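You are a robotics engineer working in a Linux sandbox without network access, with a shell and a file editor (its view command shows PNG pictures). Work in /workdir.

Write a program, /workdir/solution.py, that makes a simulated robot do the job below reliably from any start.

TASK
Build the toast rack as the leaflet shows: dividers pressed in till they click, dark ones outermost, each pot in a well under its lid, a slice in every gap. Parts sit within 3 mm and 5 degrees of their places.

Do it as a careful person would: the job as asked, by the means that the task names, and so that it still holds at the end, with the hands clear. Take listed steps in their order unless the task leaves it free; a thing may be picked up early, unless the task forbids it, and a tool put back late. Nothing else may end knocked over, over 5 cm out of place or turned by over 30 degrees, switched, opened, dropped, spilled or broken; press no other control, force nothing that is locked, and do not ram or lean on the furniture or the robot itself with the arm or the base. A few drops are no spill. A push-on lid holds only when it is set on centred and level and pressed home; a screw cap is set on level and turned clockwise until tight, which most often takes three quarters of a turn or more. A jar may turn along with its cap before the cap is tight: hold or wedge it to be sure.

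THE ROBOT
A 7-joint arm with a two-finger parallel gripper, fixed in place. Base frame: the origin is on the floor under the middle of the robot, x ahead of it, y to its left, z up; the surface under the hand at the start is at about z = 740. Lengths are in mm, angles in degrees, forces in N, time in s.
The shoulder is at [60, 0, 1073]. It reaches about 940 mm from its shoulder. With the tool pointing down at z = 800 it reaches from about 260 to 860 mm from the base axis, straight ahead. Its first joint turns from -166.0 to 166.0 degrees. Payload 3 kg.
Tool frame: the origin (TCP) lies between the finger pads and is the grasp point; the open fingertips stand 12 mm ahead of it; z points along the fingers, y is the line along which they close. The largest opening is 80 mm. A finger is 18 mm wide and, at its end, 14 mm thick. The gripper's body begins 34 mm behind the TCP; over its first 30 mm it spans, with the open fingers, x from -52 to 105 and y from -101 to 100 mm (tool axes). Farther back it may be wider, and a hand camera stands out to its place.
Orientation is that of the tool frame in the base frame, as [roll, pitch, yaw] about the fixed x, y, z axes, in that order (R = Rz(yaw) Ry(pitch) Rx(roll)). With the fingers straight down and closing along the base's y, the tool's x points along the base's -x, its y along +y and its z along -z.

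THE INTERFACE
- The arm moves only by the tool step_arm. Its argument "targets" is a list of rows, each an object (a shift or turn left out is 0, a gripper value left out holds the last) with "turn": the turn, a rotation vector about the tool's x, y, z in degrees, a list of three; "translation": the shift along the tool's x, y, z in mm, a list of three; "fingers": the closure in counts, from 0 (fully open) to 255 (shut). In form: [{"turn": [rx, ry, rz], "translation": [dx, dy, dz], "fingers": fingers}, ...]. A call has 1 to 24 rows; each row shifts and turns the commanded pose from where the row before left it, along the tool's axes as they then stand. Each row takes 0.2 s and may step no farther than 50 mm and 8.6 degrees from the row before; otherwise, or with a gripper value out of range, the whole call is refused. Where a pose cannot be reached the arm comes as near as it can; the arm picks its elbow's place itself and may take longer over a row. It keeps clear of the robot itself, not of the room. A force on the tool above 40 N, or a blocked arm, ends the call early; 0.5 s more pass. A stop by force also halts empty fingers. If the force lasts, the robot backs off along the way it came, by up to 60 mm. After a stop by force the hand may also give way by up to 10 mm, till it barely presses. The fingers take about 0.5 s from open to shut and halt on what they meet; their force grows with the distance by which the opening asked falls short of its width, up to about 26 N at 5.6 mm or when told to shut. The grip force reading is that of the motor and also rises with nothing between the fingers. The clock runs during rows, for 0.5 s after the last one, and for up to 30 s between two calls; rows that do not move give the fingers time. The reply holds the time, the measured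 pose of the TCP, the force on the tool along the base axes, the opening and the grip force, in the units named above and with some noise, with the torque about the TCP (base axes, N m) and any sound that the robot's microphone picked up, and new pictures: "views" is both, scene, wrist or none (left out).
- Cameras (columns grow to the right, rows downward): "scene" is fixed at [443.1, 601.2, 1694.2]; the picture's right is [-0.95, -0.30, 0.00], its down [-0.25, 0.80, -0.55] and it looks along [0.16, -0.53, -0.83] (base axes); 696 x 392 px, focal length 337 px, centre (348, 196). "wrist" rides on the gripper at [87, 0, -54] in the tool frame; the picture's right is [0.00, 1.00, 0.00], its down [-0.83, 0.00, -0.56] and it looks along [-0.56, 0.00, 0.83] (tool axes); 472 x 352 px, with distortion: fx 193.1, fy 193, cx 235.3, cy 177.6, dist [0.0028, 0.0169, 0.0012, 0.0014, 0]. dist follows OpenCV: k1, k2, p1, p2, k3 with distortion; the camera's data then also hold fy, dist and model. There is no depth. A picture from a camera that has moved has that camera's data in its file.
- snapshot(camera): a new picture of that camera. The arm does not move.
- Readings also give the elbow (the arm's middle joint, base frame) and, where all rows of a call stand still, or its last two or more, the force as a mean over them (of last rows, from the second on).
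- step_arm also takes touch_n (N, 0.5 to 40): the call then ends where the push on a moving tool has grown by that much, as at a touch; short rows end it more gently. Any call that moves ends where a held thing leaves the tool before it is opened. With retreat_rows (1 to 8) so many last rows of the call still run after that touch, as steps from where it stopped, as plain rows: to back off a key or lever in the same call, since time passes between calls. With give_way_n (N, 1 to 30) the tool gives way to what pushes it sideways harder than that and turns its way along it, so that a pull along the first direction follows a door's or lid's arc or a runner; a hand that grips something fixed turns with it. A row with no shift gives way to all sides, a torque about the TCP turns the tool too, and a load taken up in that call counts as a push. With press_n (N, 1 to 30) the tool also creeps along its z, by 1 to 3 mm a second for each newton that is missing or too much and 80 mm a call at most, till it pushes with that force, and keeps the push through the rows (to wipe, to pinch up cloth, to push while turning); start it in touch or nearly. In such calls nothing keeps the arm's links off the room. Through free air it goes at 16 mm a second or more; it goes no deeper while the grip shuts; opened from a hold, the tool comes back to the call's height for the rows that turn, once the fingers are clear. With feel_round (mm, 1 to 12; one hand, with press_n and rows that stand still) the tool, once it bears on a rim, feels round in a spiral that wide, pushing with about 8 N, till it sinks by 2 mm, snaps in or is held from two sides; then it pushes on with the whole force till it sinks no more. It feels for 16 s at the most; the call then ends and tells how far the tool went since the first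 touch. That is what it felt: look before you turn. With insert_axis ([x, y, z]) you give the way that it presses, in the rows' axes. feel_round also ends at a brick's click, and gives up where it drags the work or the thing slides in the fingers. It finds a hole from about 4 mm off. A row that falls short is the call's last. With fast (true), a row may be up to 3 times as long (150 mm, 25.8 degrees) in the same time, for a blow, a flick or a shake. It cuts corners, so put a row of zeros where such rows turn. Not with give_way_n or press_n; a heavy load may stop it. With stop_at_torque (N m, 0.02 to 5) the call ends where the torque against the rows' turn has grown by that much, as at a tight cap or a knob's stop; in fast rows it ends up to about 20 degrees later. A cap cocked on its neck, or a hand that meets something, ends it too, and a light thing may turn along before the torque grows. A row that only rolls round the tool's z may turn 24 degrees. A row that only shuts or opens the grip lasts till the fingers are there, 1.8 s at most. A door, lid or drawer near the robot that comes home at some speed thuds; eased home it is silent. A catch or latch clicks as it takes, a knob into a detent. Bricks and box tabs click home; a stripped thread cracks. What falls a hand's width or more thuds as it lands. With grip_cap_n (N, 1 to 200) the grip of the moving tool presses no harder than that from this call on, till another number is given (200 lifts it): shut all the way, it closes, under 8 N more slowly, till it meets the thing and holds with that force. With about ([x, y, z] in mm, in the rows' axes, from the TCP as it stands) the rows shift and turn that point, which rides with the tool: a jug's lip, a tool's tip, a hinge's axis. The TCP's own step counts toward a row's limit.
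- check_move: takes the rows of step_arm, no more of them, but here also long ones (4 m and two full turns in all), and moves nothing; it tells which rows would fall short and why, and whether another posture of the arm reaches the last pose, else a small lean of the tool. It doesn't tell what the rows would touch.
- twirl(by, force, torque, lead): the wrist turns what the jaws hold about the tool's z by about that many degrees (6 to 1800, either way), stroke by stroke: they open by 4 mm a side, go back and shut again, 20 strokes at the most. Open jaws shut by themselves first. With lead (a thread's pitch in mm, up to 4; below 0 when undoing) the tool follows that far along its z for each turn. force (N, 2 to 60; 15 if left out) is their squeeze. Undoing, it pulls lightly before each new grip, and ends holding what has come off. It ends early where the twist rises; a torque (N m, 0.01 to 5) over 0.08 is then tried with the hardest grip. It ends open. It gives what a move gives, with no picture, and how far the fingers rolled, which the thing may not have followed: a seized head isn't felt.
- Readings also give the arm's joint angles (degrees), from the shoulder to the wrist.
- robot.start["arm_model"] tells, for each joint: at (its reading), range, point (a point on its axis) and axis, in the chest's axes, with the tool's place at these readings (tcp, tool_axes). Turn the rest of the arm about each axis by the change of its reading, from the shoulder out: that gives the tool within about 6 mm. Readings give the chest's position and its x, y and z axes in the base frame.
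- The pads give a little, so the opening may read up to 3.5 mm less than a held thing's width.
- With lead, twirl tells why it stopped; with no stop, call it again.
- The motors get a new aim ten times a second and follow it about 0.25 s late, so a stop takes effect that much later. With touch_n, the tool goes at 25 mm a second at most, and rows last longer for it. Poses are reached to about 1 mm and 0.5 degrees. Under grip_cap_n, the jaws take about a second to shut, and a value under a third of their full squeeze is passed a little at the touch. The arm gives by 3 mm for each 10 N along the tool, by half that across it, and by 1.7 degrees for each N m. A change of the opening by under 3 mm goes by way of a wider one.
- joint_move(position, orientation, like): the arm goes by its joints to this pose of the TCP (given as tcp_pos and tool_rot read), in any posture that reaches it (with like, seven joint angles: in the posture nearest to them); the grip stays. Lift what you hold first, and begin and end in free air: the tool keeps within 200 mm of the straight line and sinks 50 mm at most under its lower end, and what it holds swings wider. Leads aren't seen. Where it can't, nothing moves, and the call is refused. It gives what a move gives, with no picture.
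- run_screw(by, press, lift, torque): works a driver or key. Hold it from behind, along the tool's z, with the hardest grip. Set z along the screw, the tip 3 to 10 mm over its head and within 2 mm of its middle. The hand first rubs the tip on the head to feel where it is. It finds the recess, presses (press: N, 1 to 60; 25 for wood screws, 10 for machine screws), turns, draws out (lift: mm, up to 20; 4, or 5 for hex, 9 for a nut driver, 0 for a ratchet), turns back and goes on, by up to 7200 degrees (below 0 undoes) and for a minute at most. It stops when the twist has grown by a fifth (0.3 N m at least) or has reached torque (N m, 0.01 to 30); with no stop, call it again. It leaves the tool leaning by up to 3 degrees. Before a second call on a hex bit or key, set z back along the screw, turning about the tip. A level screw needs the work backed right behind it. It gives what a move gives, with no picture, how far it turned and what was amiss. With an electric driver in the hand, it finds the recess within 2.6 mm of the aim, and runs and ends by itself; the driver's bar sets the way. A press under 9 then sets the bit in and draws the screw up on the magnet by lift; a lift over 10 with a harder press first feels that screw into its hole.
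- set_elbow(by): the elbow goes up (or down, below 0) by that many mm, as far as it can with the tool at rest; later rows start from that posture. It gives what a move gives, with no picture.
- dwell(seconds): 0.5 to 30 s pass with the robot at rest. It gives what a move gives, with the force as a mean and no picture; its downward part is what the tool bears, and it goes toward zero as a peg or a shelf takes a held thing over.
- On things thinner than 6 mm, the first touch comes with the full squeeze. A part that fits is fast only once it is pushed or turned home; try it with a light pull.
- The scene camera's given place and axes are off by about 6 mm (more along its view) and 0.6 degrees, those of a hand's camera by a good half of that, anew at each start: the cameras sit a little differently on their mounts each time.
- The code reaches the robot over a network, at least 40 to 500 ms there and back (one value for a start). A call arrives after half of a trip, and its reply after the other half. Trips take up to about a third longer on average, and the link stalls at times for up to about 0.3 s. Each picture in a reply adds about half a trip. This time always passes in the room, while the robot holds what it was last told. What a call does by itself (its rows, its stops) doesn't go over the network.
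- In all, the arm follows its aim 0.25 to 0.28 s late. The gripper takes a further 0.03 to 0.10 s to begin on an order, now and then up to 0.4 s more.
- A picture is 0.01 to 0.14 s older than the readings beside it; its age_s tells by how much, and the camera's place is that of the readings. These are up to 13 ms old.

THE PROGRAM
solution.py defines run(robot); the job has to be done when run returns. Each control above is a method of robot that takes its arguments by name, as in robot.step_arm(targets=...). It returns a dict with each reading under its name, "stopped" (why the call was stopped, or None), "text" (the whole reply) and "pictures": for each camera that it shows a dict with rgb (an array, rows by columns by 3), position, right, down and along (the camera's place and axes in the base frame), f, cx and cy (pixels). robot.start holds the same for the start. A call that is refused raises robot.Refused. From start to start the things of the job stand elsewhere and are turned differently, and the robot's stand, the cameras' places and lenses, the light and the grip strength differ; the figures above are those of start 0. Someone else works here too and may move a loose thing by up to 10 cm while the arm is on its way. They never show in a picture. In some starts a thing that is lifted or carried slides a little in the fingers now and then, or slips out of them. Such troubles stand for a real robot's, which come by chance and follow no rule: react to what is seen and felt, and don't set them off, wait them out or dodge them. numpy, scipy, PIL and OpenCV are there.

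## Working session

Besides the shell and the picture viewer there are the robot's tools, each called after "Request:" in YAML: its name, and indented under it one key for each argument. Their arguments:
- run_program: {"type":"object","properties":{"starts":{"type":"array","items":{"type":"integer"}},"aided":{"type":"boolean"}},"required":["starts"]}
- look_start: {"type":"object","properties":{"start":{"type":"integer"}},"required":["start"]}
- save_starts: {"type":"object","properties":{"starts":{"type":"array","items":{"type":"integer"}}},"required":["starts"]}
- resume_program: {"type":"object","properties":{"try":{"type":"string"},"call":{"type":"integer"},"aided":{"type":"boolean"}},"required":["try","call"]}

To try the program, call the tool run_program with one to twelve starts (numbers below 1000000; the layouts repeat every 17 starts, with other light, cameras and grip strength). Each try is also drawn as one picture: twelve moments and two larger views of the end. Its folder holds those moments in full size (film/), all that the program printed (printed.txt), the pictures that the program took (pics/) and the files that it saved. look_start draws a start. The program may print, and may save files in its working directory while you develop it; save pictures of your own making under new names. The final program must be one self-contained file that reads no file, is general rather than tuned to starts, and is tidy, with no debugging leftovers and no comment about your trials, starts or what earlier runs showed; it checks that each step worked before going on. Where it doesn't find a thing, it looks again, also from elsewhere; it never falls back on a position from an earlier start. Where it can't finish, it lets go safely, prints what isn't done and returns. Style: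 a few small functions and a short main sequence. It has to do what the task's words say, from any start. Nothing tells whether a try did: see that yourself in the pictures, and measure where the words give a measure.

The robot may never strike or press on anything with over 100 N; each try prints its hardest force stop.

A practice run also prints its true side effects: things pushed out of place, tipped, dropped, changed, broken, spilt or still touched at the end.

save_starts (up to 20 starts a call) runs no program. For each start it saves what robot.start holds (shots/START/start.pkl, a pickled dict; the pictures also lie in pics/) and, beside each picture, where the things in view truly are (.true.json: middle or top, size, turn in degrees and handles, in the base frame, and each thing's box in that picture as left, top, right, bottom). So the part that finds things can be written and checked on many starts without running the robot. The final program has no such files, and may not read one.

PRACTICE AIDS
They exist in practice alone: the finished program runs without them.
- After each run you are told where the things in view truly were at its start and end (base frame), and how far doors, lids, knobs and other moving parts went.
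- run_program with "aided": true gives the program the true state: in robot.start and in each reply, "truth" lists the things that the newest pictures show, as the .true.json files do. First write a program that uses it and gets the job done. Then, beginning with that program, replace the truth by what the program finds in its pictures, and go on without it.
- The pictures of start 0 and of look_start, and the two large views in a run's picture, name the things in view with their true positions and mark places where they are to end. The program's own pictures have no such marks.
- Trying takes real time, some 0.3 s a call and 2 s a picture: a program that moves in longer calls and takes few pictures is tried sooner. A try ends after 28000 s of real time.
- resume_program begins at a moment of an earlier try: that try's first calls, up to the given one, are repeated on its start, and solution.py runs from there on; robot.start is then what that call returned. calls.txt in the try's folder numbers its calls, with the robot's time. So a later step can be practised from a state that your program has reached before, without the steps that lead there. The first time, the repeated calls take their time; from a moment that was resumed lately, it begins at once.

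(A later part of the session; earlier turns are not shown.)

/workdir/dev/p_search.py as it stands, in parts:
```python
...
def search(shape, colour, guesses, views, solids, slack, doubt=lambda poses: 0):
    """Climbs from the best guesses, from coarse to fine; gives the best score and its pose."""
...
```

Request:
run_program:
  starts: [110,111,112,113,114,115,116,117,118,119,120,121]
  aided: false

```text
start 110: the program ran to its end; ended at 941 s after 461 calls; force stops 0; side effects: none; picture: runs/020_start110/film.png
truly, at the start (base frame, mm): marble base middle [516.0, -218.0, 753.0], turned 9.0 degrees; jam pot middle [547.0, 271.0, 764.0], turned 68.0 degrees; jam pot lid middle [717.0, -75.0, 754.0], turned 81.0 degrees; honey pot middle [531.0, -66.0, 764.0], turned 53.0 degrees; honey pot lid middle [518.0, 49.0, 764.0], turned 144.0 degrees; toast slice middle [575.0, -476.0, 804.0], turned 5.0 degrees; toast slice middle [578.0, -512.0, 804.0], turned 5.0 degrees; toast slice middle [582.0, -548.0, 804.0], turned 5.0 degrees; toast slice middle [585.0, -584.0, 804.0], turned 5.0 degrees; toast slice middle [588.0, -620.0, 804.0], turned 5.0 degrees; toast slice middle [591.0, -656.0, 804.0], turned 5.0 degrees; end divider middle [656.0, 157.0, 789.0], turned -88.0 degrees; rack divider middle [654.0, 229.0, 789.0], turned -88.0 degrees; rack divider middle [655.0, 193.0, 789.0], turned -88.0 degrees; rack divider middle [657.0, 121.0, 789.0], turned -88.0 degrees; rack divider middle [660.0, 49.0, 789.0], turned -88.0 degrees
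truly, at the end (base frame, mm): marble base middle [515.0, -217.0, 753.0], turned 9.0 degrees; jam pot lid middle [665.0, -194.0, 807.0], turned 61.0 degrees; honey pot middle [367.0, -240.0, 776.0], turned 97.0 degrees; honey pot lid middle [367.0, -240.0, 807.0], turned 124.0 degrees; toast slice middle [425.0, -232.0, 818.0], turned -81.0 degrees; toast slice middle [605.0, -204.0, 818.0], turned -81.0 degrees; toast slice middle [463.0, -226.0, 818.0], turned -81.0 degrees; toast slice middle [569.0, -210.0, 818.0], turned -81.0 degrees; toast slice middle [497.0, -221.0, 818.0], turned -81.0 degrees; toast slice middle [533.0, -216.0, 818.0], turned -81.0 degrees; rack divider middle [551.0, -212.0, 791.0], turned -171.0 degrees; rack divider middle [515.0, -217.0, 791.0], turned -171.0 degrees; rack divider middle [480.0, -223.0, 791.0], turned -171.0 degrees; rack divider middle [444.0, -228.0, 791.0], turned -171.0 degrees; end divider middle [409.0, -234.0, 791.0], turned -172.0 degrees; divider board middle [602.0, 119.0, 752.0], turned -88.0 degrees
jam pot: it slipped out of the fingers
honey pot: it is not where it was
The toast rack is built.

start 111: the program ran to its end; ended at 866 s after 485 calls; force stops 0; side effects: none; picture: runs/020_start111/film.png
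truly, at the start (base frame, mm): marble base middle [503.0, -78.0, 753.0], turned -140.0 degrees; jam pot middle [609.0, 336.0, 774.0], turned 55.0 degrees; jam pot lid middle [529.0, 363.0, 754.0], turned 3.0 degrees; honey pot middle [789.0, 75.0, 764.0], turned -115.0 degrees; honey pot lid middle [549.0, 219.0, 764.0], turned 33.0 degrees; toast slice middle [632.0, -336.0, 804.0], turned -13.0 degrees; toast slice middle [624.0, -371.0, 804.0], turned -13.0 degrees; toast slice middle [615.0, -406.0, 804.0], turned -13.0 degrees; toast slice middle [607.0, -441.0, 804.0], turned -13.0 degrees; toast slice middle [599.0, -476.0, 804.0], turned -13.0 degrees; toast slice middle [590.0, -511.0, 804.0], turned -13.0 degrees; end divider middle [713.0, 306.0, 789.0], turned -95.0 degrees; rack divider middle [719.0, 378.0, 789.0], turned -95.0 degrees; rack divider middle [716.0, 342.0, 789.0], turned -95.0 degrees; rack divider middle [710.0, 270.0, 789.0], turned -95.0 degrees; rack divider middle [704.0, 198.0, 789.0], turned -95.0 degrees
truly, at the end (base frame, mm): marble base middle [502.0, -77.0, 753.0], turned -140.0 degrees; jam pot lid middle [618.0, 20.0, 807.0], turned -37.0 degrees; honey pot middle [386.0, -173.0, 776.0], turned -102.0 degrees; honey pot lid middle [386.0, -174.0, 807.0], turned 25.0 degrees; toast slice middle [571.0, -20.0, 818.0], turned -50.0 degrees; toast slice middle [543.0, -43.0, 818.0], turned -50.0 degrees; toast slice middle [516.0, -66.0, 818.0], turned -50.0 degrees; toast slice middle [489.0, -89.0, 818.0], turned -50.0 degrees; toast slice middle [431.0, -135.0, 818.0], turned -50.0 degrees; toast slice middle [460.0, -113.0, 818.0], turned -50.0 degrees; rack divider middle [502.0, -77.0, 791.0], turned -140.0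 degrees; rack divider middle [474.0, -101.0, 791.0], turned -140.0 degrees; rack divider middle [447.0, -124.0, 791.0], turned -140.0 degrees; end divider middle [419.0, -147.0, 791.0], turned -140.0 degrees; ribbed bread board middle [611.0, -423.0, 758.0], turned -103.0 degrees
The toast rack is built.

start 112: the program ran to its end; ended at 958 s after 428 calls; force stops 0; side effects: none; picture: runs/020_start112/film.png
truly, at the start (base frame, mm): marble base middle [598.0, -233.0, 753.0], turned 178.0 degrees; jam pot middle [482.0, 163.0, 769.0], turned -147.0 degrees; jam pot lid middle [551.0, 296.0, 754.0], turned 154.0 degrees; honey pot middle [493.0, 76.0, 771.0], turned -171.0 degrees; honey pot lid middle [730.0, -50.0, 754.0], turned -99.0 degrees; toast slice middle [604.0, -480.0, 804.0], turned -13.0 degrees; toast slice middle [596.0, -515.0, 804.0], turned -13.0 degrees; toast slice middle [587.0, -550.0, 804.0], turned -13.0 degrees; toast slice middle [579.0, -585.0, 804.0], turned -13.0 degrees; toast slice middle [571.0, -620.0, 804.0], turned -13.0 degrees; toast slice middle [563.0, -655.0, 804.0], turned -13.0 degrees; end divider middle [665.0, 156.0, 789.0], turned -90.0 degrees; rack divider middle [665.0, 228.0, 789.0], turned -90.0 degrees; rack divider middle [665.0, 192.0, 789.0], turned -90.0 degrees; rack divider middle [665.0, 120.0, 789.0], turned -90.0 degrees; rack divider middle [665.0, 48.0, 789.0], turned -90.0 degrees
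truly, at the end (base frame, mm): marble base middle [597.0, -233.0, 753.0], turned 179.0 degrees; jam pot middle [749.0, -238.0, 776.0], turned 172.0 degrees; jam pot lid middle [749.0, -236.0, 807.0], turned 110.0 degrees; honey pot middle [447.0, -229.0, 776.0], turned 160.0 degrees; honey pot lid middle [447.0, -228.0, 807.0], turned -129.0 degrees; toast slice middle [508.0, -230.0, 818.0], turned -92.0 degrees; toast slice middle [689.0, -236.0, 818.0], turned -91.0 degrees; toast slice middle [543.0, -233.0, 818.0], turned -92.0 degrees; toast slice middle [650.0, -235.0, 818.0], turned -91.0 degrees; toast slice middle [580.0, -232.0, 818.0], turned -91.0 degrees; toast slice middle [617.0, -234.0, 818.0], turned -91.0 degrees; end divider middle [705.0, -236.0, 791.0], turned 178.0 degrees; rack divider middle [669.0, -235.0, 791.0], turned 179.0 degrees; rack divider middle [633.0, -234.0, 791.0], turned 178.0 degrees; rack divider middle [597.0, -233.0, 791.0], turned 179.0 degrees; rack divider middle [561.0, -232.0, 791.0], turned 179.0 degrees
The toast rack is built.

start 113: the program ran to its end; ended at 814 s after 418 calls; force stops 0; side effects: none; picture: runs/020_start113/film.png
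truly, at the start (base frame, mm): marble base middle [681.0, -44.0, 753.0], turned -1.0 degrees; jam pot middle [567.0, 402.0, 764.0], turned 101.0 degrees; jam pot lid middle [628.0, 264.0, 764.0], turned -4.0 degrees; honey pot middle [852.0, 191.0, 764.0], turned 160.0 degrees; honey pot lid middle [671.0, 426.0, 754.0], turned -83.0 degrees; toast slice middle [699.0, -329.0, 804.0], turned 2.0 degrees; toast slice middle [701.0, -365.0, 804.0], turned 2.0 degrees; toast slice middle [702.0, -401.0, 804.0], turned 2.0 degrees; toast slice middle [704.0, -437.0, 804.0], turned 2.0 degrees; toast slice middle [705.0, -473.0, 804.0], turned 2.0 degrees; toast slice middle [707.0, -509.0, 804.0], turned 2.0 degrees; end divider middle [765.0, 306.0, 789.0], turned -90.0 degrees; rack divider middle [765.0, 378.0, 789.0], turned -90.0 degrees; rack divider middle [765.0, 342.0, 789.0], turned -90.0 degrees; rack divider middle [765.0, 270.0, 789.0], turned -90.0 degrees; rack divider middle [765.0, 198.0, 789.0], turned -90.0 degrees
truly, at the end (base frame, mm): marble base middle [680.0, -44.0, 753.0], turned -1.0 degrees; jam pot middle [529.0, -42.0, 776.0], turned 69.0 degrees; jam pot lid middle [529.0, -41.0, 807.0], turned -22.0 degrees; honey pot middle [831.0, -46.0, 776.0], turned 139.0 degrees; honey pot lid middle [831.0, -46.0, 807.0], turned -112.0 degrees; toast slice middle [590.0, -42.0, 818.0], turned -91.0 degrees; toast slice middle [626.0, -42.0, 818.0], turned -91.0 degrees; toast slice middle [771.0, -46.0, 818.0], turned -91.0 degrees; toast slice middle [662.0, -43.0, 818.0], turned -91.0 degrees; toast slice middle [734.0, -44.0, 818.0], turned -91.0 degrees; toast slice middle [699.0, -44.0, 818.0], turned 89.0 degrees; rack divider middle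 [752.0, -45.0, 791.0], turned -1.0 degrees; rack divider middle [716.0, -44.0, 791.0], turned -1.0 degrees; rack divider middle [680.0, -44.0, 791.0], turned -1.0 degrees; rack divider middle [644.0, -43.0, 791.0], turned -1.0 degrees; rack divider middle [608.0, -43.0, 791.0], turned -1.0 degrees
The toast rack is built.

start 114: the program ran to its end; ended at 747 s after 417 calls; force stops 0; side effects: none; picture: runs/020_start114/film.png
truly, at the start (base frame, mm): marble base middle [543.0, -27.0, 753.0], turned 99.0 degrees; jam pot middle [512.0, 301.0, 764.0], turned -113.0 degrees; jam pot lid middle [806.0, 267.0, 754.0], turned -150.0 degrees; honey pot middle [592.0, 473.0, 769.0], turned -11.0 degrees; honey pot lid middle [752.0, 82.0, 754.0], turned 170.0 degrees; toast slice middle [604.0, -284.0, 804.0], turned -5.0 degrees; toast slice middle [601.0, -319.0, 804.0], turned -5.0 degrees; toast slice middle [597.0, -355.0, 804.0], turned -5.0 degrees; toast slice middle [594.0, -391.0, 804.0], turned -5.0 degrees; toast slice middle [591.0, -427.0, 804.0], turned -5.0 degrees; toast slice middle [587.0, -463.0, 804.0], turned -5.0 degrees; end divider middle [715.0, 356.0, 789.0], turned -90.0 degrees; rack divider middle [715.0, 428.0, 789.0], turned -90.0 degrees; rack divider middle [715.0, 392.0, 789.0], turned -90.0 degrees; rack divider middle [715.0, 320.0, 789.0], turned -90.0 degrees; rack divider middle [715.0, 248.0, 789.0], turned -90.0 degrees
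truly, at the end (base frame, mm): marble base middle [542.0, -28.0, 753.0], turned 99.0 degrees; jam pot lid middle [517.0, 121.0, 807.0], turned -97.0 degrees; honey pot middle [566.0, -176.0, 776.0], turned -114.0 degrees; honey pot lid middle [566.0, -177.0, 807.0], turned 116.0 degrees; toast slice middle [527.0, 61.0, 818.0], turned 9.0 degrees; toast slice middle [533.0, 25.0, 818.0], turned 9.0 degrees; toast slice middle [538.0, -11.0, 818.0], turned 9.0 degrees; toast slice middle [544.0, -45.0, 818.0], turned 9.0 degrees; toast slice middle [551.0, -81.0, 818.0], turned 10.0 degrees; toast slice middle [557.0, -117.0, 818.0], turned 9.0 degrees; rack divider middle [547.0, -63.0, 791.0], turned -81.0 degrees; rack divider middle [553.0, -99.0, 791.0], turned -81.0 degrees; end divider middle [559.0, -134.0, 791.0], turned -81.0 degrees; ribbed bread board middle [596.0, -373.0, 758.0], turned -95.0 degrees; orange napkin middle [870.0, -236.0, 747.0], its own corners [[738.0, -276.0, 741.0], [995.0, -285.0, 741.0], [1001.0, -152.0, 741.0], [739.0, -178.0, 741.0]], 46% lying open
jam pot: it slipped out of the fingers
The toast rack is built.

start 115: the program ran to its end; ended at 800 s after 431 calls; force stops 0; side effects: none; picture: runs/020_start115/film.png
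truly, at the start (base frame, mm): marble base middle [484.0, -175.0, 753.0], turned -54.0 degrees; jam pot middle [508.0, 248.0, 774.0], turned -43.0 degrees; jam pot lid middle [474.0, 133.0, 754.0], turned -32.0 degrees; honey pot middle [506.0, 346.0, 764.0], turned 162.0 degrees; honey pot lid middle [645.0, 375.0, 754.0], turned 157.0 degrees; toast slice middle [534.0, -429.0, 804.0], turned 5.0 degrees; toast slice middle [538.0, -465.0, 804.0], turned 5.0 degrees; toast slice middle [541.0, -501.0, 804.0], turned 5.0 degrees; toast slice middle [545.0, -536.0, 804.0], turned 5.0 degrees; toast slice middle [548.0, -572.0, 804.0], turned 5.0 degrees; toast slice middle [551.0, -608.0, 804.0], turned 5.0 degrees; end divider middle [665.0, 206.0, 789.0], turned -90.0 degrees; rack divider middle [665.0, 278.0, 789.0], turned -90.0 degrees; rack divider middle [665.0, 242.0, 789.0], turned -90.0 degrees; rack divider middle [665.0, 170.0, 789.0], turned -90.0 degrees; rack divider middle [665.0, 98.0, 789.0], turned -90.0 degrees
truly, at the end (base frame, mm): marble base middle [484.0, -174.0, 753.0], turned -54.0 degrees; jam pot middle [395.0, -52.0, 776.0], turned -114.0 degrees; jam pot lid middle [396.0, -52.0, 807.0], turned -72.0 degrees; honey pot middle [573.0, -296.0, 776.0], turned 84.0 degrees; honey pot lid middle [572.0, -296.0, 807.0], turned 93.0 degrees; toast slice middle [431.0, -102.0, 818.0], turned 36.0 degrees; toast slice middle [453.0, -131.0, 818.0], turned 36.0 degrees; toast slice middle [474.0, -159.0, 818.0], turned 36.0 degrees; toast slice middle [495.0, -189.0, 818.0], turned 36.0 degrees; toast slice middle [517.0, -217.0, 818.0], turned 36.0 degrees; toast slice middle [538.0, -247.0, 818.0], turned 36.0 degrees; end divider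 middle [420.0, -87.0, 791.0], turned -54.0 degrees; rack divider middle [505.0, -204.0, 791.0], turned -54.0 degrees; rack divider middle [526.0, -233.0, 791.0], turned -54.0 degrees; end divider middle [548.0, -262.0, 791.0], turned -54.0 degrees; ribbed bread board middle [543.0, -519.0, 758.0], turned -85.0 degrees
The toast rack is built.

start 116: the program ran to its end; ended at 888 s after 378 calls; force stops 0; side effects: none; picture: runs/020_start116/film.png
truly, at the start (base frame, mm): marble base middle [517.0, -171.0, 753.0], turned 118.0 degrees; jam pot middle [514.0, 229.0, 764.0], turned -102.0 degrees; jam pot lid middle [690.0, 333.0, 754.0], turned 162.0 degrees; honey pot middle [724.0, -131.0, 764.0], turned -67.0 degrees; honey pot lid middle [595.0, 236.0, 764.0], turned -4.0 degrees; toast slice middle [577.0, -430.0, 804.0], turned -2.0 degrees; toast slice middle [576.0, -466.0, 804.0], turned -2.0 degrees; toast slice middle [574.0, -502.0, 804.0], turned -2.0 degrees; toast slice middle [573.0, -538.0, 804.0], turned -2.0 degrees; toast slice middle [572.0, -574.0, 804.0], turned -2.0 degrees; toast slice middle [570.0, -610.0, 804.0], turned -2.0 degrees; end divider middle [715.0, 206.0, 789.0], turned -90.0 degrees; rack divider middle [715.0, 278.0, 789.0], turned -90.0 degrees; rack divider middle [715.0, 242.0, 789.0], turned -90.0 degrees; rack divider middle [715.0, 170.0, 789.0], turned -90.0 degrees; rack divider middle [715.0, 98.0, 789.0], turned -90.0 degrees
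truly, at the end (base frame, mm): marble base middle [517.0, -171.0, 753.0], turned 118.0 degrees; jam pot middle [446.0, -38.0, 776.0], turned -173.0 degrees; jam pot lid middle [446.0, -38.0, 807.0], turned 67.0 degrees; honey pot middle [589.0, -304.0, 776.0], turned -110.0 degrees; honey pot lid middle [588.0, -304.0, 807.0], turned -67.0 degrees; toast slice middle [475.0, -92.0, 818.0], turned 29.0 degrees; toast slice middle [491.0, -123.0, 818.0], turned 28.0 degrees; toast slice middle [508.0, -155.0, 818.0], turned 28.0 degrees; toast slice middle [526.0, -187.0, 818.0], turned 29.0 degrees; toast slice middle [542.0, -219.0, 818.0], turned 28.0 degrees; toast slice middle [559.0, -250.0, 818.0], turned 29.0 degrees; end divider middle [466.0, -76.0, 791.0], turned -62.0 degrees; rack divider middle [483.0, -108.0, 791.0], turned -62.0 degrees; rack divider middle [500.0, -139.0, 791.0], turned -62.0 degrees; rack divider middle [517.0, -171.0, 791.0], turned -62.0 degrees; rack divider middle [534.0, -203.0, 791.0], turned -62.0 degrees
The toast rack is built.

start 117: the program ran to its end; ended at 794 s after 392 calls; force stops 0; side effects: none; picture: runs/020_start117/film.png
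truly, at the start (base frame, mm): marble base middle [503.0, -245.0, 753.0], turned 87.0 degrees; jam pot middle [471.0, 156.0, 764.0], turned 102.0 degrees; jam pot lid middle [572.0, 317.0, 754.0], turned -176.0 degrees; honey pot middle [665.0, 283.0, 764.0], turned 63.0 degrees; honey pot lid middle [455.0, -10.0, 754.0], turned -73.0 degrees; toast slice middle [565.0, -485.0, 804.0], turned 0.0 degrees; toast slice middle [565.0, -521.0, 804.0], turned 0.0 degrees; toast slice middle [565.0, -557.0, 804.0], turned 0.0 degrees; toast slice middle [565.0, -593.0, 804.0], turned 0.0 degrees; toast slice middle [565.0, -629.0, 804.0], turned 0.0 degrees; toast slice middle [565.0, -665.0, 804.0], turned 0.0 degrees; end divider middle [665.0, 156.0, 789.0], turned -90.0 degrees; rack divider middle [665.0, 228.0, 789.0], turned -90.0 degrees; rack divider middle [665.0, 192.0, 789.0], turned -90.0 degrees; rack divider middle [665.0, 120.0, 789.0], turned -90.0 degrees; rack divider middle [665.0, 48.0, 789.0], turned -90.0 degrees
truly, at the end (base frame, mm): marble base middle [503.0, -245.0, 753.0], turned 87.0 degrees; jam pot middle [511.0, -94.0, 776.0], turned 0.0 degrees; jam pot lid middle [510.0, -94.0, 807.0], turned 96.0 degrees; honey pot middle [495.0, -395.0, 776.0], turned -41.0 degrees; honey pot lid middle [495.0, -395.0, 807.0], turned -125.0 degrees; toast slice middle [508.0, -155.0, 818.0], turned -3.0 degrees; toast slice middle [505.0, -191.0, 818.0], turned -3.0 degrees; toast slice middle [504.0, -227.0, 818.0], turned -3.0 degrees; toast slice middle [502.0, -262.0, 818.0], turned -3.0 degrees; toast slice middle [500.0, -299.0, 818.0], turned -3.0 degrees; toast slice middle [499.0, -333.0, 818.0], turned -3.0 degrees; end divider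 middle [508.0, -137.0, 791.0], turned -93.0 degrees; rack divider middle [501.0, -281.0, 791.0], turned -93.0 degrees; rack divider middle [499.0, -317.0, 791.0], turned -93.0 degrees; end divider middle [497.0, -353.0, 791.0], turned -93.0 degrees; ribbed bread board middle [565.0, -575.0, 758.0], turned -90.0 degrees
The toast rack is built.

start 118: the program ran to its end; ended at 871 s after 508 calls; force stops 0; side effects: none; picture: runs/020_start118/film.png
truly, at the start (base frame, mm): marble base middle [327.0, -439.0, 753.0], turned 64.0 degrees; jam pot middle [739.0, -333.0, 764.0], turned 37.0 degrees; jam pot lid middle [766.0, -150.0, 754.0], turned -146.0 degrees; honey pot middle [588.0, -209.0, 774.0], turned -154.0 degrees; honey pot lid middle [529.0, -158.0, 755.0], turned -128.0 degrees; toast slice middle [108.0, -583.0, 804.0], turned -46.0 degrees; toast slice middle [83.0, -608.0, 804.0], turned -46.0 degrees; toast slice middle [57.0, -633.0, 804.0], turned -46.0 degrees; toast slice middle [31.0, -658.0, 804.0], turned -46.0 degrees; toast slice middle [5.0, -683.0, 804.0], turned -46.0 degrees; toast slice middle [-20.0, -709.0, 804.0], turned -46.0 degrees; end divider middle [687.0, -254.0, 789.0], turned -135.0 degrees; rack divider middle [737.0, -203.0, 789.0], turned -135.0 degrees; rack divider middle [712.0, -229.0, 789.0], turned -135.0 degrees; rack divider middle [661.0, -279.0, 789.0], turned -135.0 degrees; rack divider middle [610.0, -330.0, 789.0], turned -135.0 degrees
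truly, at the end (base frame, mm): marble base middle [326.0, -438.0, 753.0], turned 64.0 degrees; jam pot middle [392.0, -303.0, 776.0], turned -32.0 degrees; jam pot lid middle [393.0, -303.0, 807.0], turned 122.0 degrees; honey pot middle [258.0, -573.0, 776.0], turned 99.0 degrees; honey pot lid middle [259.0, -574.0, 807.0], turned 173.0 degrees; toast slice middle [365.0, -358.0, 818.0], turned -26.0 degrees; toast slice middle [350.0, -390.0, 818.0], turned -26.0 degrees; toast slice middle [334.0, -424.0, 818.0], turned -26.0 degrees; toast slice middle [317.0, -454.0, 818.0], turned -26.0 degrees; toast slice middle [301.0, -487.0, 818.0], turned -27.0 degrees; toast slice middle [286.0, -519.0, 818.0], turned -26.0 degrees; end divider middle [374.0, -342.0, 791.0], turned -116.0 degrees; rack divider middle [358.0, -374.0, 791.0], turned -116.0 degrees; rack divider middle [342.0, -406.0, 791.0], turned -116.0 degrees; rack divider middle [326.0, -438.0, 791.0], turned -116.0 degrees; rack divider middle [310.0, -471.0, 791.0], turned -117.0 degrees
light divider: it does not go in
honey pot: it slipped out of the fingers
The toast rack is built.

start 119: the program ran to its end; ended at 995 s after 476 calls; force stops 0; side effects: none; picture: runs/020_start119/film.png
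truly, at the start (base frame, mm): marble base middle [606.0, -27.0, 753.0], turned -95.0 degrees; jam pot middle [799.0, 283.0, 764.0], turned -14.0 degrees; jam pot lid middle [724.0, 80.0, 754.0], turned -84.0 degrees; honey pot middle [693.0, 502.0, 764.0], turned -178.0 degrees; honey pot lid middle [571.0, 420.0, 764.0], turned -107.0 degrees; toast slice middle [625.0, -288.0, 804.0], turned -14.0 degrees; toast slice middle [616.0, -322.0, 804.0], turned -14.0 degrees; toast slice middle [607.0, -357.0, 804.0], turned -14.0 degrees; toast slice middle [598.0, -392.0, 804.0], turned -14.0 degrees; toast slice middle [589.0, -427.0, 804.0], turned -14.0 degrees; toast slice middle [580.0, -462.0, 804.0], turned -14.0 degrees; end divider middle [715.0, 356.0, 789.0], turned -90.0 degrees; rack divider middle [715.0, 428.0, 789.0], turned -90.0 degrees; rack divider middle [715.0, 392.0, 789.0], turned -90.0 degrees; rack divider middle [715.0, 320.0, 789.0], turned -90.0 degrees; rack divider middle [715.0, 248.0, 789.0], turned -90.0 degrees
truly, at the end (base frame, mm): marble base middle [605.0, -27.0, 753.0], turned -95.0 degrees; jam pot lid middle [617.0, 124.0, 807.0], turned 157.0 degrees; honey pot middle [592.0, -179.0, 776.0], turned 51.0 degrees; honey pot lid middle [593.0, -178.0, 807.0], turned 153.0 degrees; toast slice middle [612.0, 63.0, 818.0], turned -5.0 degrees; toast slice middle [611.0, 28.0, 818.0], turned -5.0 degrees; toast slice middle [608.0, -10.0, 818.0], turned -5.0 degrees; toast slice middle [604.0, -46.0, 818.0], turned -5.0 degrees; toast slice middle [601.0, -81.0, 818.0], turned -5.0 degrees; toast slice middle [599.0, -117.0, 818.0], turned -5.0 degrees; rack divider middle [603.0, -63.0, 791.0], turned -95.0 degrees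; rack divider middle [600.0, -99.0, 791.0], turned -95.0 degrees; end divider middle [597.0, -134.0, 791.0], turned -95.0 degrees; ribbed bread board middle [603.0, -375.0, 758.0], turned -104.0 degrees; orange napkin middle [870.0, -236.0, 747.0], its own corners [[738.0, -276.0, 741.0], [995.0, -285.0, 741.0], [1001.0, -152.0, 741.0], [739.0, -177.0, 741.0]], 47% lying open
The toast rack is built.

start 120: the program ran to its end; ended at 1025 s after 537 calls; force stops 0; side effects: none; picture: runs/020_start120/film.png
truly, at the start (base frame, mm): marble base middle [504.0, -259.0, 753.0], turned 18.0 degrees; jam pot middle [785.0, 348.0, 764.0], turned 34.0 degrees; jam pot lid middle [666.0, 373.0, 754.0], turned -42.0 degrees; honey pot middle [506.0, 144.0, 764.0], turned -49.0 degrees; honey pot lid middle [800.0, -164.0, 754.0], turned -8.0 degrees; toast slice middle [571.0, -432.0, 804.0], turned -5.0 degrees; toast slice middle [568.0, -467.0, 804.0], turned -5.0 degrees; toast slice middle [565.0, -503.0, 804.0], turned -5.0 degrees; toast slice middle [562.0, -539.0, 804.0], turned -5.0 degrees; toast slice middle [559.0, -575.0, 804.0], turned -5.0 degrees; toast slice middle [556.0, -611.0, 804.0], turned -5.0 degrees; end divider middle [715.0, 206.0, 789.0], turned -90.0 degrees; rack divider middle [715.0, 278.0, 789.0], turned -90.0 degrees; rack divider middle [715.0, 242.0, 789.0], turned -90.0 degrees; rack divider middle [715.0, 170.0, 789.0], turned -90.0 degrees; rack divider middle [715.0, 98.0, 789.0], turned -90.0 degrees
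truly, at the end (base frame, mm): marble base middle [504.0, -259.0, 753.0], turned 18.0 degrees; jam pot middle [649.0, -213.0, 776.0], turned 24.0 degrees; jam pot lid middle [648.0, -213.0, 807.0], turned -78.0 degrees; honey pot middle [360.0, -306.0, 776.0], turned -73.0 degrees; honey pot lid middle [360.0, -306.0, 807.0], turned -13.0 degrees; toast slice middle [420.0, -287.0, 818.0], turned -72.0 degrees; toast slice middle [589.0, -230.0, 818.0], turned -72.0 degrees; toast slice middle [453.0, -276.0, 818.0], turned -72.0 degrees; toast slice middle [556.0, -242.0, 818.0], turned -72.0 degrees; toast slice middle [487.0, -265.0, 818.0], turned -72.0 degrees; toast slice middle [521.0, -253.0, 818.0], turned -72.0 degrees; rack divider middle [572.0, -237.0, 791.0], turned -162.0 degrees; rack divider middle [538.0, -248.0, 791.0], turned -162.0 degrees; rack divider middle [504.0, -259.0, 791.0], turned -162.0 degrees; rack divider middle [470.0, -270.0, 791.0], turned -162.0 degrees; end divider middle [401.0, -292.0, 791.0], turned -162.0 degrees
light divider: it slipped out of the fingers
honey lid: it is not where it was
honey lid: it does not go in
The toast rack is built.

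start 121: the program ran to its end; ended at 778 s after 433 calls; force stops 0; side effects: none; picture: runs/020_start121/film.png
truly, at the start (base frame, mm): marble base middle [584.0, -28.0, 753.0], turned -81.0 degrees; jam pot middle [620.0, 500.0, 764.0], turned 94.0 degrees; jam pot lid middle [463.0, 329.0, 754.0], turned -33.0 degrees; honey pot middle [479.0, 237.0, 764.0], turned -127.0 degrees; honey pot lid middle [569.0, 276.0, 764.0], turned -5.0 degrees; toast slice middle [563.0, -283.0, 804.0], turned 5.0 degrees; toast slice middle [567.0, -319.0, 804.0], turned 5.0 degrees; toast slice middle [570.0, -354.0, 804.0], turned 5.0 degrees; toast slice middle [573.0, -390.0, 804.0], turned 5.0 degrees; toast slice middle [576.0, -426.0, 804.0], turned 5.0 degrees; toast slice middle [579.0, -462.0, 804.0], turned 5.0 degrees; end divider middle [665.0, 356.0, 789.0], turned -90.0 degrees; rack divider middle [665.0, 428.0, 789.0], turned -90.0 degrees; rack divider middle [665.0, 392.0, 789.0], turned -90.0 degrees; rack divider middle [665.0, 320.0, 789.0], turned -90.0 degrees; rack divider middle [665.0, 248.0, 789.0], turned -90.0 degrees
truly, at the end (base frame, mm): marble base middle [583.0, -28.0, 753.0], turned -81.0 degrees; jam pot lid middle [559.0, 121.0, 807.0], turned -114.0 degrees; honey pot middle [608.0, -179.0, 776.0], turned 130.0 degrees; honey pot lid middle [607.0, -177.0, 807.0], turned -89.0 degrees; toast slice middle [568.0, 60.0, 818.0], turned 9.0 degrees; toast slice middle [574.0, 25.0, 818.0], turned 10.0 degrees; toast slice middle [580.0, -10.0, 818.0], turned 9.0 degrees; toast slice middle [586.0, -46.0, 818.0], turned 9.0 degrees; toast slice middle [592.0, -82.0, 818.0], turned 9.0 degrees; toast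 slice middle [598.0, -118.0, 818.0], turned 9.0 degrees; rack divider middle [589.0, -64.0, 791.0], turned -81.0 degrees; rack divider middle [594.0, -100.0, 791.0], turned -81.0 degrees; end divider middle [600.0, -135.0, 791.0], turned -81.0 degrees; ribbed bread board middle [571.0, -372.0, 758.0], turned -85.0 degrees; orange napkin middle [820.0, -236.0, 747.0], its own corners [[688.0, -276.0, 741.0], [945.0, -285.0, 741.0], [951.0, -152.0, 741.0], [689.0, -178.0, 741.0]], 46% lying open; toast rack leaflet middle [919.0, 96.0, 873.0], turned -88.0 degrees
The toast rack is built.
```

```bash
cd /workdir/dev && cp ../solution.py final_020.py && cat > meas.py <<'E'
import sys,numpy as np
# line: start | base x y yaw | pots | lids | slices | dividers   (heights were all at their seated values)
for l in sys.stdin:
    s,b,*G=l.split('|'); bx,by,yaw=map(float,b.split()); G=[np.array(g.split(),float).reshape(-1,2)-[bx,by] for g in G]
    def errs(a):
        u=np.array([np.cos(np.radians(a)),np.sin(np.radians(a))]); o=[]
        for k,g in enumerate(G):
            y=g@u; x=g@[-u[1],u[0]]; y0=151*np.sign(y) if k<2 else (np.floor(y/36)+.5)*36 if k==2 else np.round(y/36)*36
            o.append(np.c_[x,y-y0])
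        return o
    a=min(yaw+np.linspace(-.5,.5,21),key=lambda a:(errs(a)[3]**2).sum()); E=errs(a)
    print(s,*[f'{n} {np.linalg.norm(e,axis=1).max():.1f}' for n,e in zip(('pot','lid','slice','div'),E)],' slice max x,y',abs(E[2]).max(0).round(1))
E
python3 meas.py <<'E'
110|515 -217 9|367 -240|665 -194 367 -240|425 -232 605 -204 463 -226 569 -210 497 -221 533 -216|551 -212 480 -223 444 -228 409 -234
111|502 -77 -140|386 -173|618 20 386 -174|571 -20 543 -43 516 -66 489 -89 431 -135 460 -113|474 -101 447 -124 419 -147
112|597 -233 179|749 -238 447 -229|749 -236 447 -228|508 -230 689 -236 543 -233 650 -235 580 -232 617 -234|705 -236 669 -235 633 -234 561 -232
113|680 -44 -1|529 -42 831 -46|529 -41 831 -46|590 -42 626 -42 771 -46 662 -43 734 -44 699 -44|752 -45 716 -44 644 -43 608 -43
114|542 -28 99|566 -176|517 121 566 -177|527 61 533 25 538 -11 544 -45 551 -81 557 -117|547 -63 553 -99 559 -134
115|484 -174 -54|395 -52 573 -296|396 -52 572 -296|431 -102 453 -131 474 -159 495 -189 517 -217 538 -247|420 -87 505 -204 526 -233 548 -262
116|517 -171 118|446 -38 589 -304|446 -38 588 -304|475 -92 491 -123 508 -155 526 -187 542 -219 559 -250|466 -76 483 -108 500 -139 534 -203
117|503 -245 87|511 -94 495 -395|510 -94 495 -395|508 -155 505 -191 504 -227 502 -262 500 -299 499 -333|508 -137 501 -281 499 -317 497 -353
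118|326 -438 64|392 -303 258 -573|393 -303 259 -574|365 -358 350 -390 334 -424 317 -454 301 -487 286 -519|374 -342 358 -374 342 -406 310 -471
119|605 -27 -95|592 -179|617 124 593 -178|612 63 611 28 608 -10 604 -46 601 -81 599 -117|603 -63 600 -99 597 -134
120|504 -259 18|649 -213 360 -306|648 -213 360 -306|420 -287 589 -230 453 -276 556 -242 487 -265 521 -253|572 -237 538 -248 470 -270 401 -292
121|583 -28 -81|608 -179|559 121 607 -177|568 60 574 25 580 -10 586 -46 592 -82 598 -118|589 -64 594 -100 600 -135
E
head -c 600 ../runs/020_start118/calls.txt; ls ../runs/020_start118/pics | wc -l
```

```text
110 pot 1.3 lid 1.3 slice 1.8 div 0.8  slice max x,y [1.8 1.2]
111 pot 1.9 lid 1.1 slice 2.4 div 0.9  slice max x,y [1.7 1.7]
112 pot 1.5 lid 1.4 slice 2.1 div 0.2  slice max x,y [1.4 2. ]
113 pot 0.1 lid 0.9 slice 1.3 div 0.5  slice max x,y [1.2 1. ]
114 pot 1.3 lid 1.5 slice 1.4 div 0.8  slice max x,y [1.3 0.9]
115 pot 0.3 lid 0.8 slice 1.4 div 0.9  slice max x,y [1.4 1. ]
116 pot 0.5 lid 0.5 slice 0.7 div 0.4  slice max x,y [0.7 0.6]
117 pot 0.8 lid 0.8 slice 2.0 div 0.6  slice max x,y [0.8 1.9]
118 pot 1.4 lid 0.9 slice 2.1 div 0.8  slice max x,y [0.9 1.9]
119 pot 1.9 lid 0.5 slice 2.1 div 0.8  slice max x,y [1.7 1.3]
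120 pot 1.3 lid 0.8 slice 1.7 div 0.5  slice max x,y [1.5 1.5]
121 pot 2.4 lid 0.5 slice 1.5 div 0.9  slice max x,y [1.1 1.2]
1 5.0 s step_arm
2 5.1 s snapshot
3 6.0 s step_arm
4 8.3 s joint_move
5 11.1 s step_arm
6 11.1 s snapshot
7 13.9 s step_arm
8 14.0 s snapshot
9 16.8 s step_arm
10 16.9 s snapshot
11 19.7 s step_arm
12 19.7 s snapshot
13 30.3 s step_arm
14 32.2 s joint_move
15 37.1 s step_arm
16 37.2 s snapshot
17 41.9 s step_arm
18 41.9 s snapshot
19 44.8 s step_arm
20 44.9 s snapshot
21 49.3 s step_arm
22 49.4 s snapshot
23 53.1 s step_arm
24 53.1 s snapshot
25 74.7 s step_arm
26 76.8 s step_arm
27 76.9 s snapshot
28 78.6 s step_arm
29 78.6 s snapshot
30 80.3 s step_arm
31 80.5 s snapshot
32 92.3 s step_arm
3184
```

View /workdir/runs/020_start118/film.png

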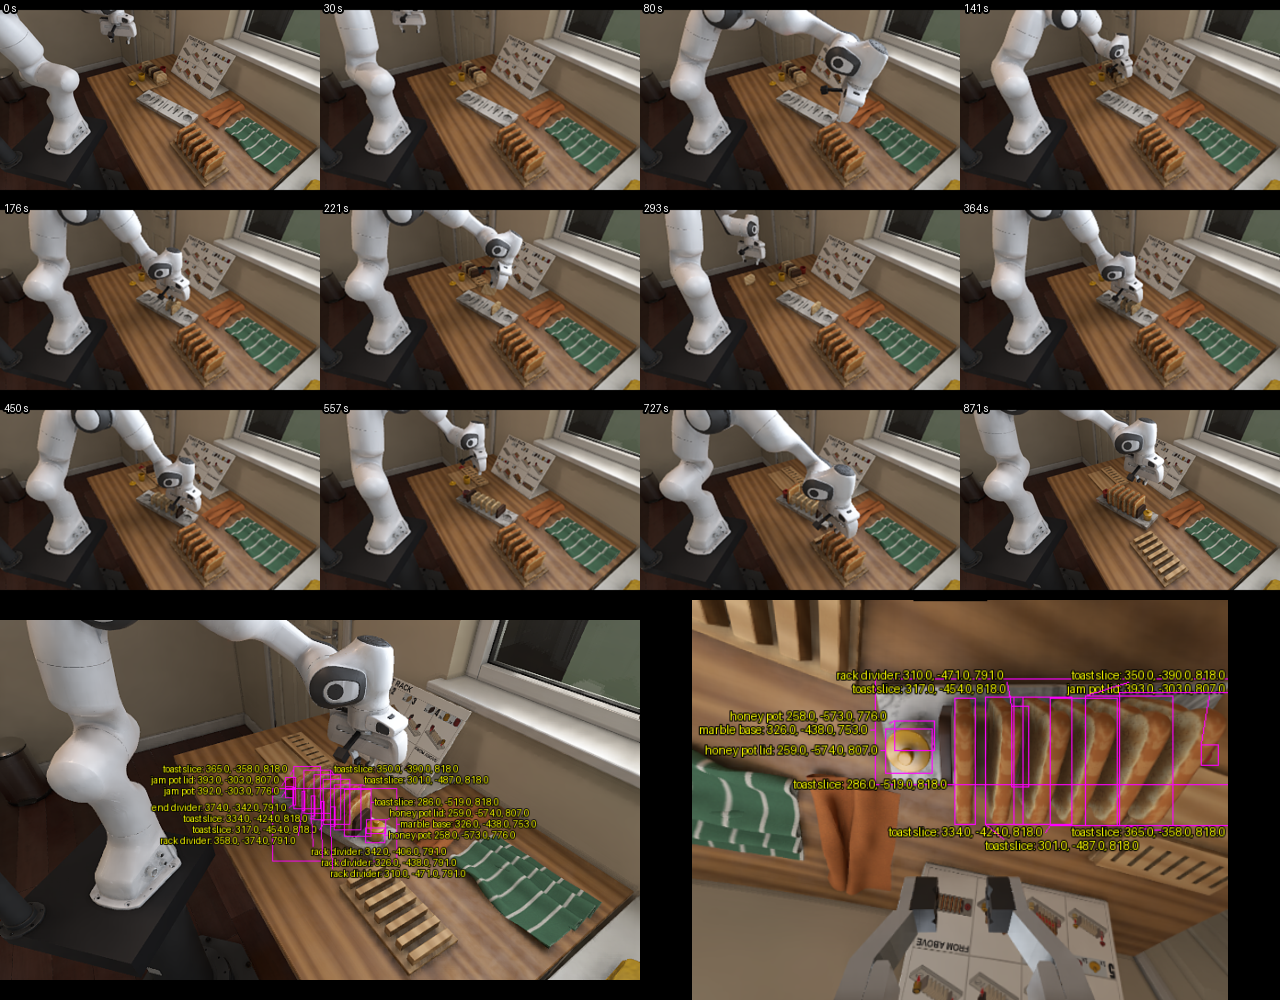

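```bash
cd /workdir/dev; cat > slchk.py <<'E'
import glob,numpy as np,re
np.set_printoptions(precision=1,suppress=True,linewidth=200)
D={'slice':[],'pot':[]}; shown=0
for d in sorted(glob.glob('/workdir/runs/01[68]*')):
    T=open(d+'/trace.txt').read().splitlines()
    P=lambda l:np.array(eval(re.findall(r'\[-?[\d.]+, -?[\d.]+, -?[\d.]+\]',l)[0]))
    for i,l in enumerate(T):
        if "'touch_n': 2.5" in l and ' w ' in T[i-1]:
            w=float(re.search(r' w (\S+)',l)[1]); k='slice' if w<20 else 'pot'; j=i-1 if w<20 else i-2
            if ' w ' not in T[j]: continue
            e=P(l)-P(T[j]); D[k].append([np.hypot(*e[:2]),e[2]])
            if k=='slice' and D[k][-1][0]>1.3 and shown<3:
                shown+=1
                for x in T[i-4:i+2]: print('  ',re.sub(r'[\[\]\',{}]','',x.split(' T ')[0]))
                print()
for k,v in D.items(): v=np.array(v); print(k,len(v),np.percentile(v[:,0],[50,75,90,97,100]),np.percentile(v[:,1],[0,10,50,90,100]))
E
python3 slchk.py
```

```text
   372 691.7 1   454.1 -276.1 869.1 -179.8 0.1 108.5 F -0.4 0.1 0.4
   373 692.6 1   454.1 -276.3 869.2 179.8 -0.2 107.9 F 0.3 0.9 -1.2
   374 693.4 1   452.5 -276.5 868.7 -179.8 0.1 108.0 F 0.0 -0.7 0.4
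   375 694.3 1   452.6 -276.7 868.9 -179.9 0.1 108.0 F -0.1 0.7 -0.7
   376 697.0 17  touch_n: 2.5 454.0 -276.8 860.6 -179.9 0.1 108.0 F 0.2 0.1 -0.3
   377 698.5 3 182  453.7 -276.6 860.5 -179.8 0.1 108.0 F -0.05 -0.08 0.15

   395 725.0 1   556.4 -242.5 870.6 180.0 0.1 107.9 F 0.6 0.1 -0.7
   396 725.8 1   555.0 -241.8 870.2 179.7 -0.2 108.4 F 0.7 0.1 0.3
   397 726.7 1   555.4 -241.3 870.2 180.0 0.1 107.9 F 0.4 -0.2 -0.3
   398 727.5 1   555.9 -242.2 868.8 -179.9 0.1 108.5 F 0.1 -0.3 -1.1
   399 730.8 18  touch_n: 2.5 554.6 -242.8 860.7 -180.0 0.1 108.4 F -0.2 -0.4 0.0
   400 732.2 3 182  554.6 -242.9 860.7 -180.0 0.1 108.4 F 0.07 -0.07 -0.08

   432 785.3 1   520.6 -252.6 871.0 180.0 0.1 108.1 F 0.0 0.9 -0.8
   433 786.2 1   521.5 -253.2 869.5 180.0 0.1 108.0 F 0.7 -0.4 -0.8
   434 787.1 1   520.4 -252.8 869.6 180.0 0.1 108.0 F 0.0 0.5 -0.7
   435 787.9 1   520.5 -253.0 869.6 179.7 -0.3 108.1 F -0.4 -1.1 0.5
   436 790.9 18  touch_n: 2.5 521.9 -251.7 860.9 179.6 -0.2 108.1 F 0.1 0.3 -0.1
   437 792.4 3 182  522.0 -251.7 860.9 179.7 -0.2 108.0 F -0.26 -0.16 0.17

slice 85 [0.5 0.8 1.1 1.4 1.9] [-10.2  -9.5  -8.9  -8.1  -1.9]
pot 37 [0.7 1.  1.2 1.7 2.1] [-17.8 -17.6 -16.6  -6.8  -5.3]
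```

```bash
cd /workdir/dev; ls ../runs/020_start118/pics | head -4; for s in 118 120; do awk '/snapshot/{n++; if($1-p>22) print "pic",n-1,"call",p,"->",$1,$2; p=$1}' ../runs/020_start$s/calls.txt; echo; done
```

```text
000_scene.json
000_scene.png
000_wrist.json
000_wrist.png
pic 21 call 68 -> 104 217.1
pic 25 call 110 -> 155 288.9

pic 72 call 316 -> 345 691.0
pic 76 call 354 -> 401 792.2
```

```bash
cd /workdir/dev; python3 - <<'E'
import glob,cv2,numpy as np
rows=[]
for s,idx in (118,(19,21,25)),(120,(71,72,76)):
    F=sorted(glob.glob(f'/workdir/runs/020_start{s}/pics/*wrist.png'))
    rows.append(np.hstack([cv2.putText(cv2.resize(cv2.imread(F[i])[100:340,110:360],None,fx=1.7,fy=1.7,interpolation=cv2.INTER_CUBIC),f'{s} {F[i][-13:-10]}',(5,20),0,.6,(0,255,255),2) for i in idx]))
cv2.imwrite('/workdir/dev/nogo.png',np.vstack(rows))
E
```

```text
(no output)
```

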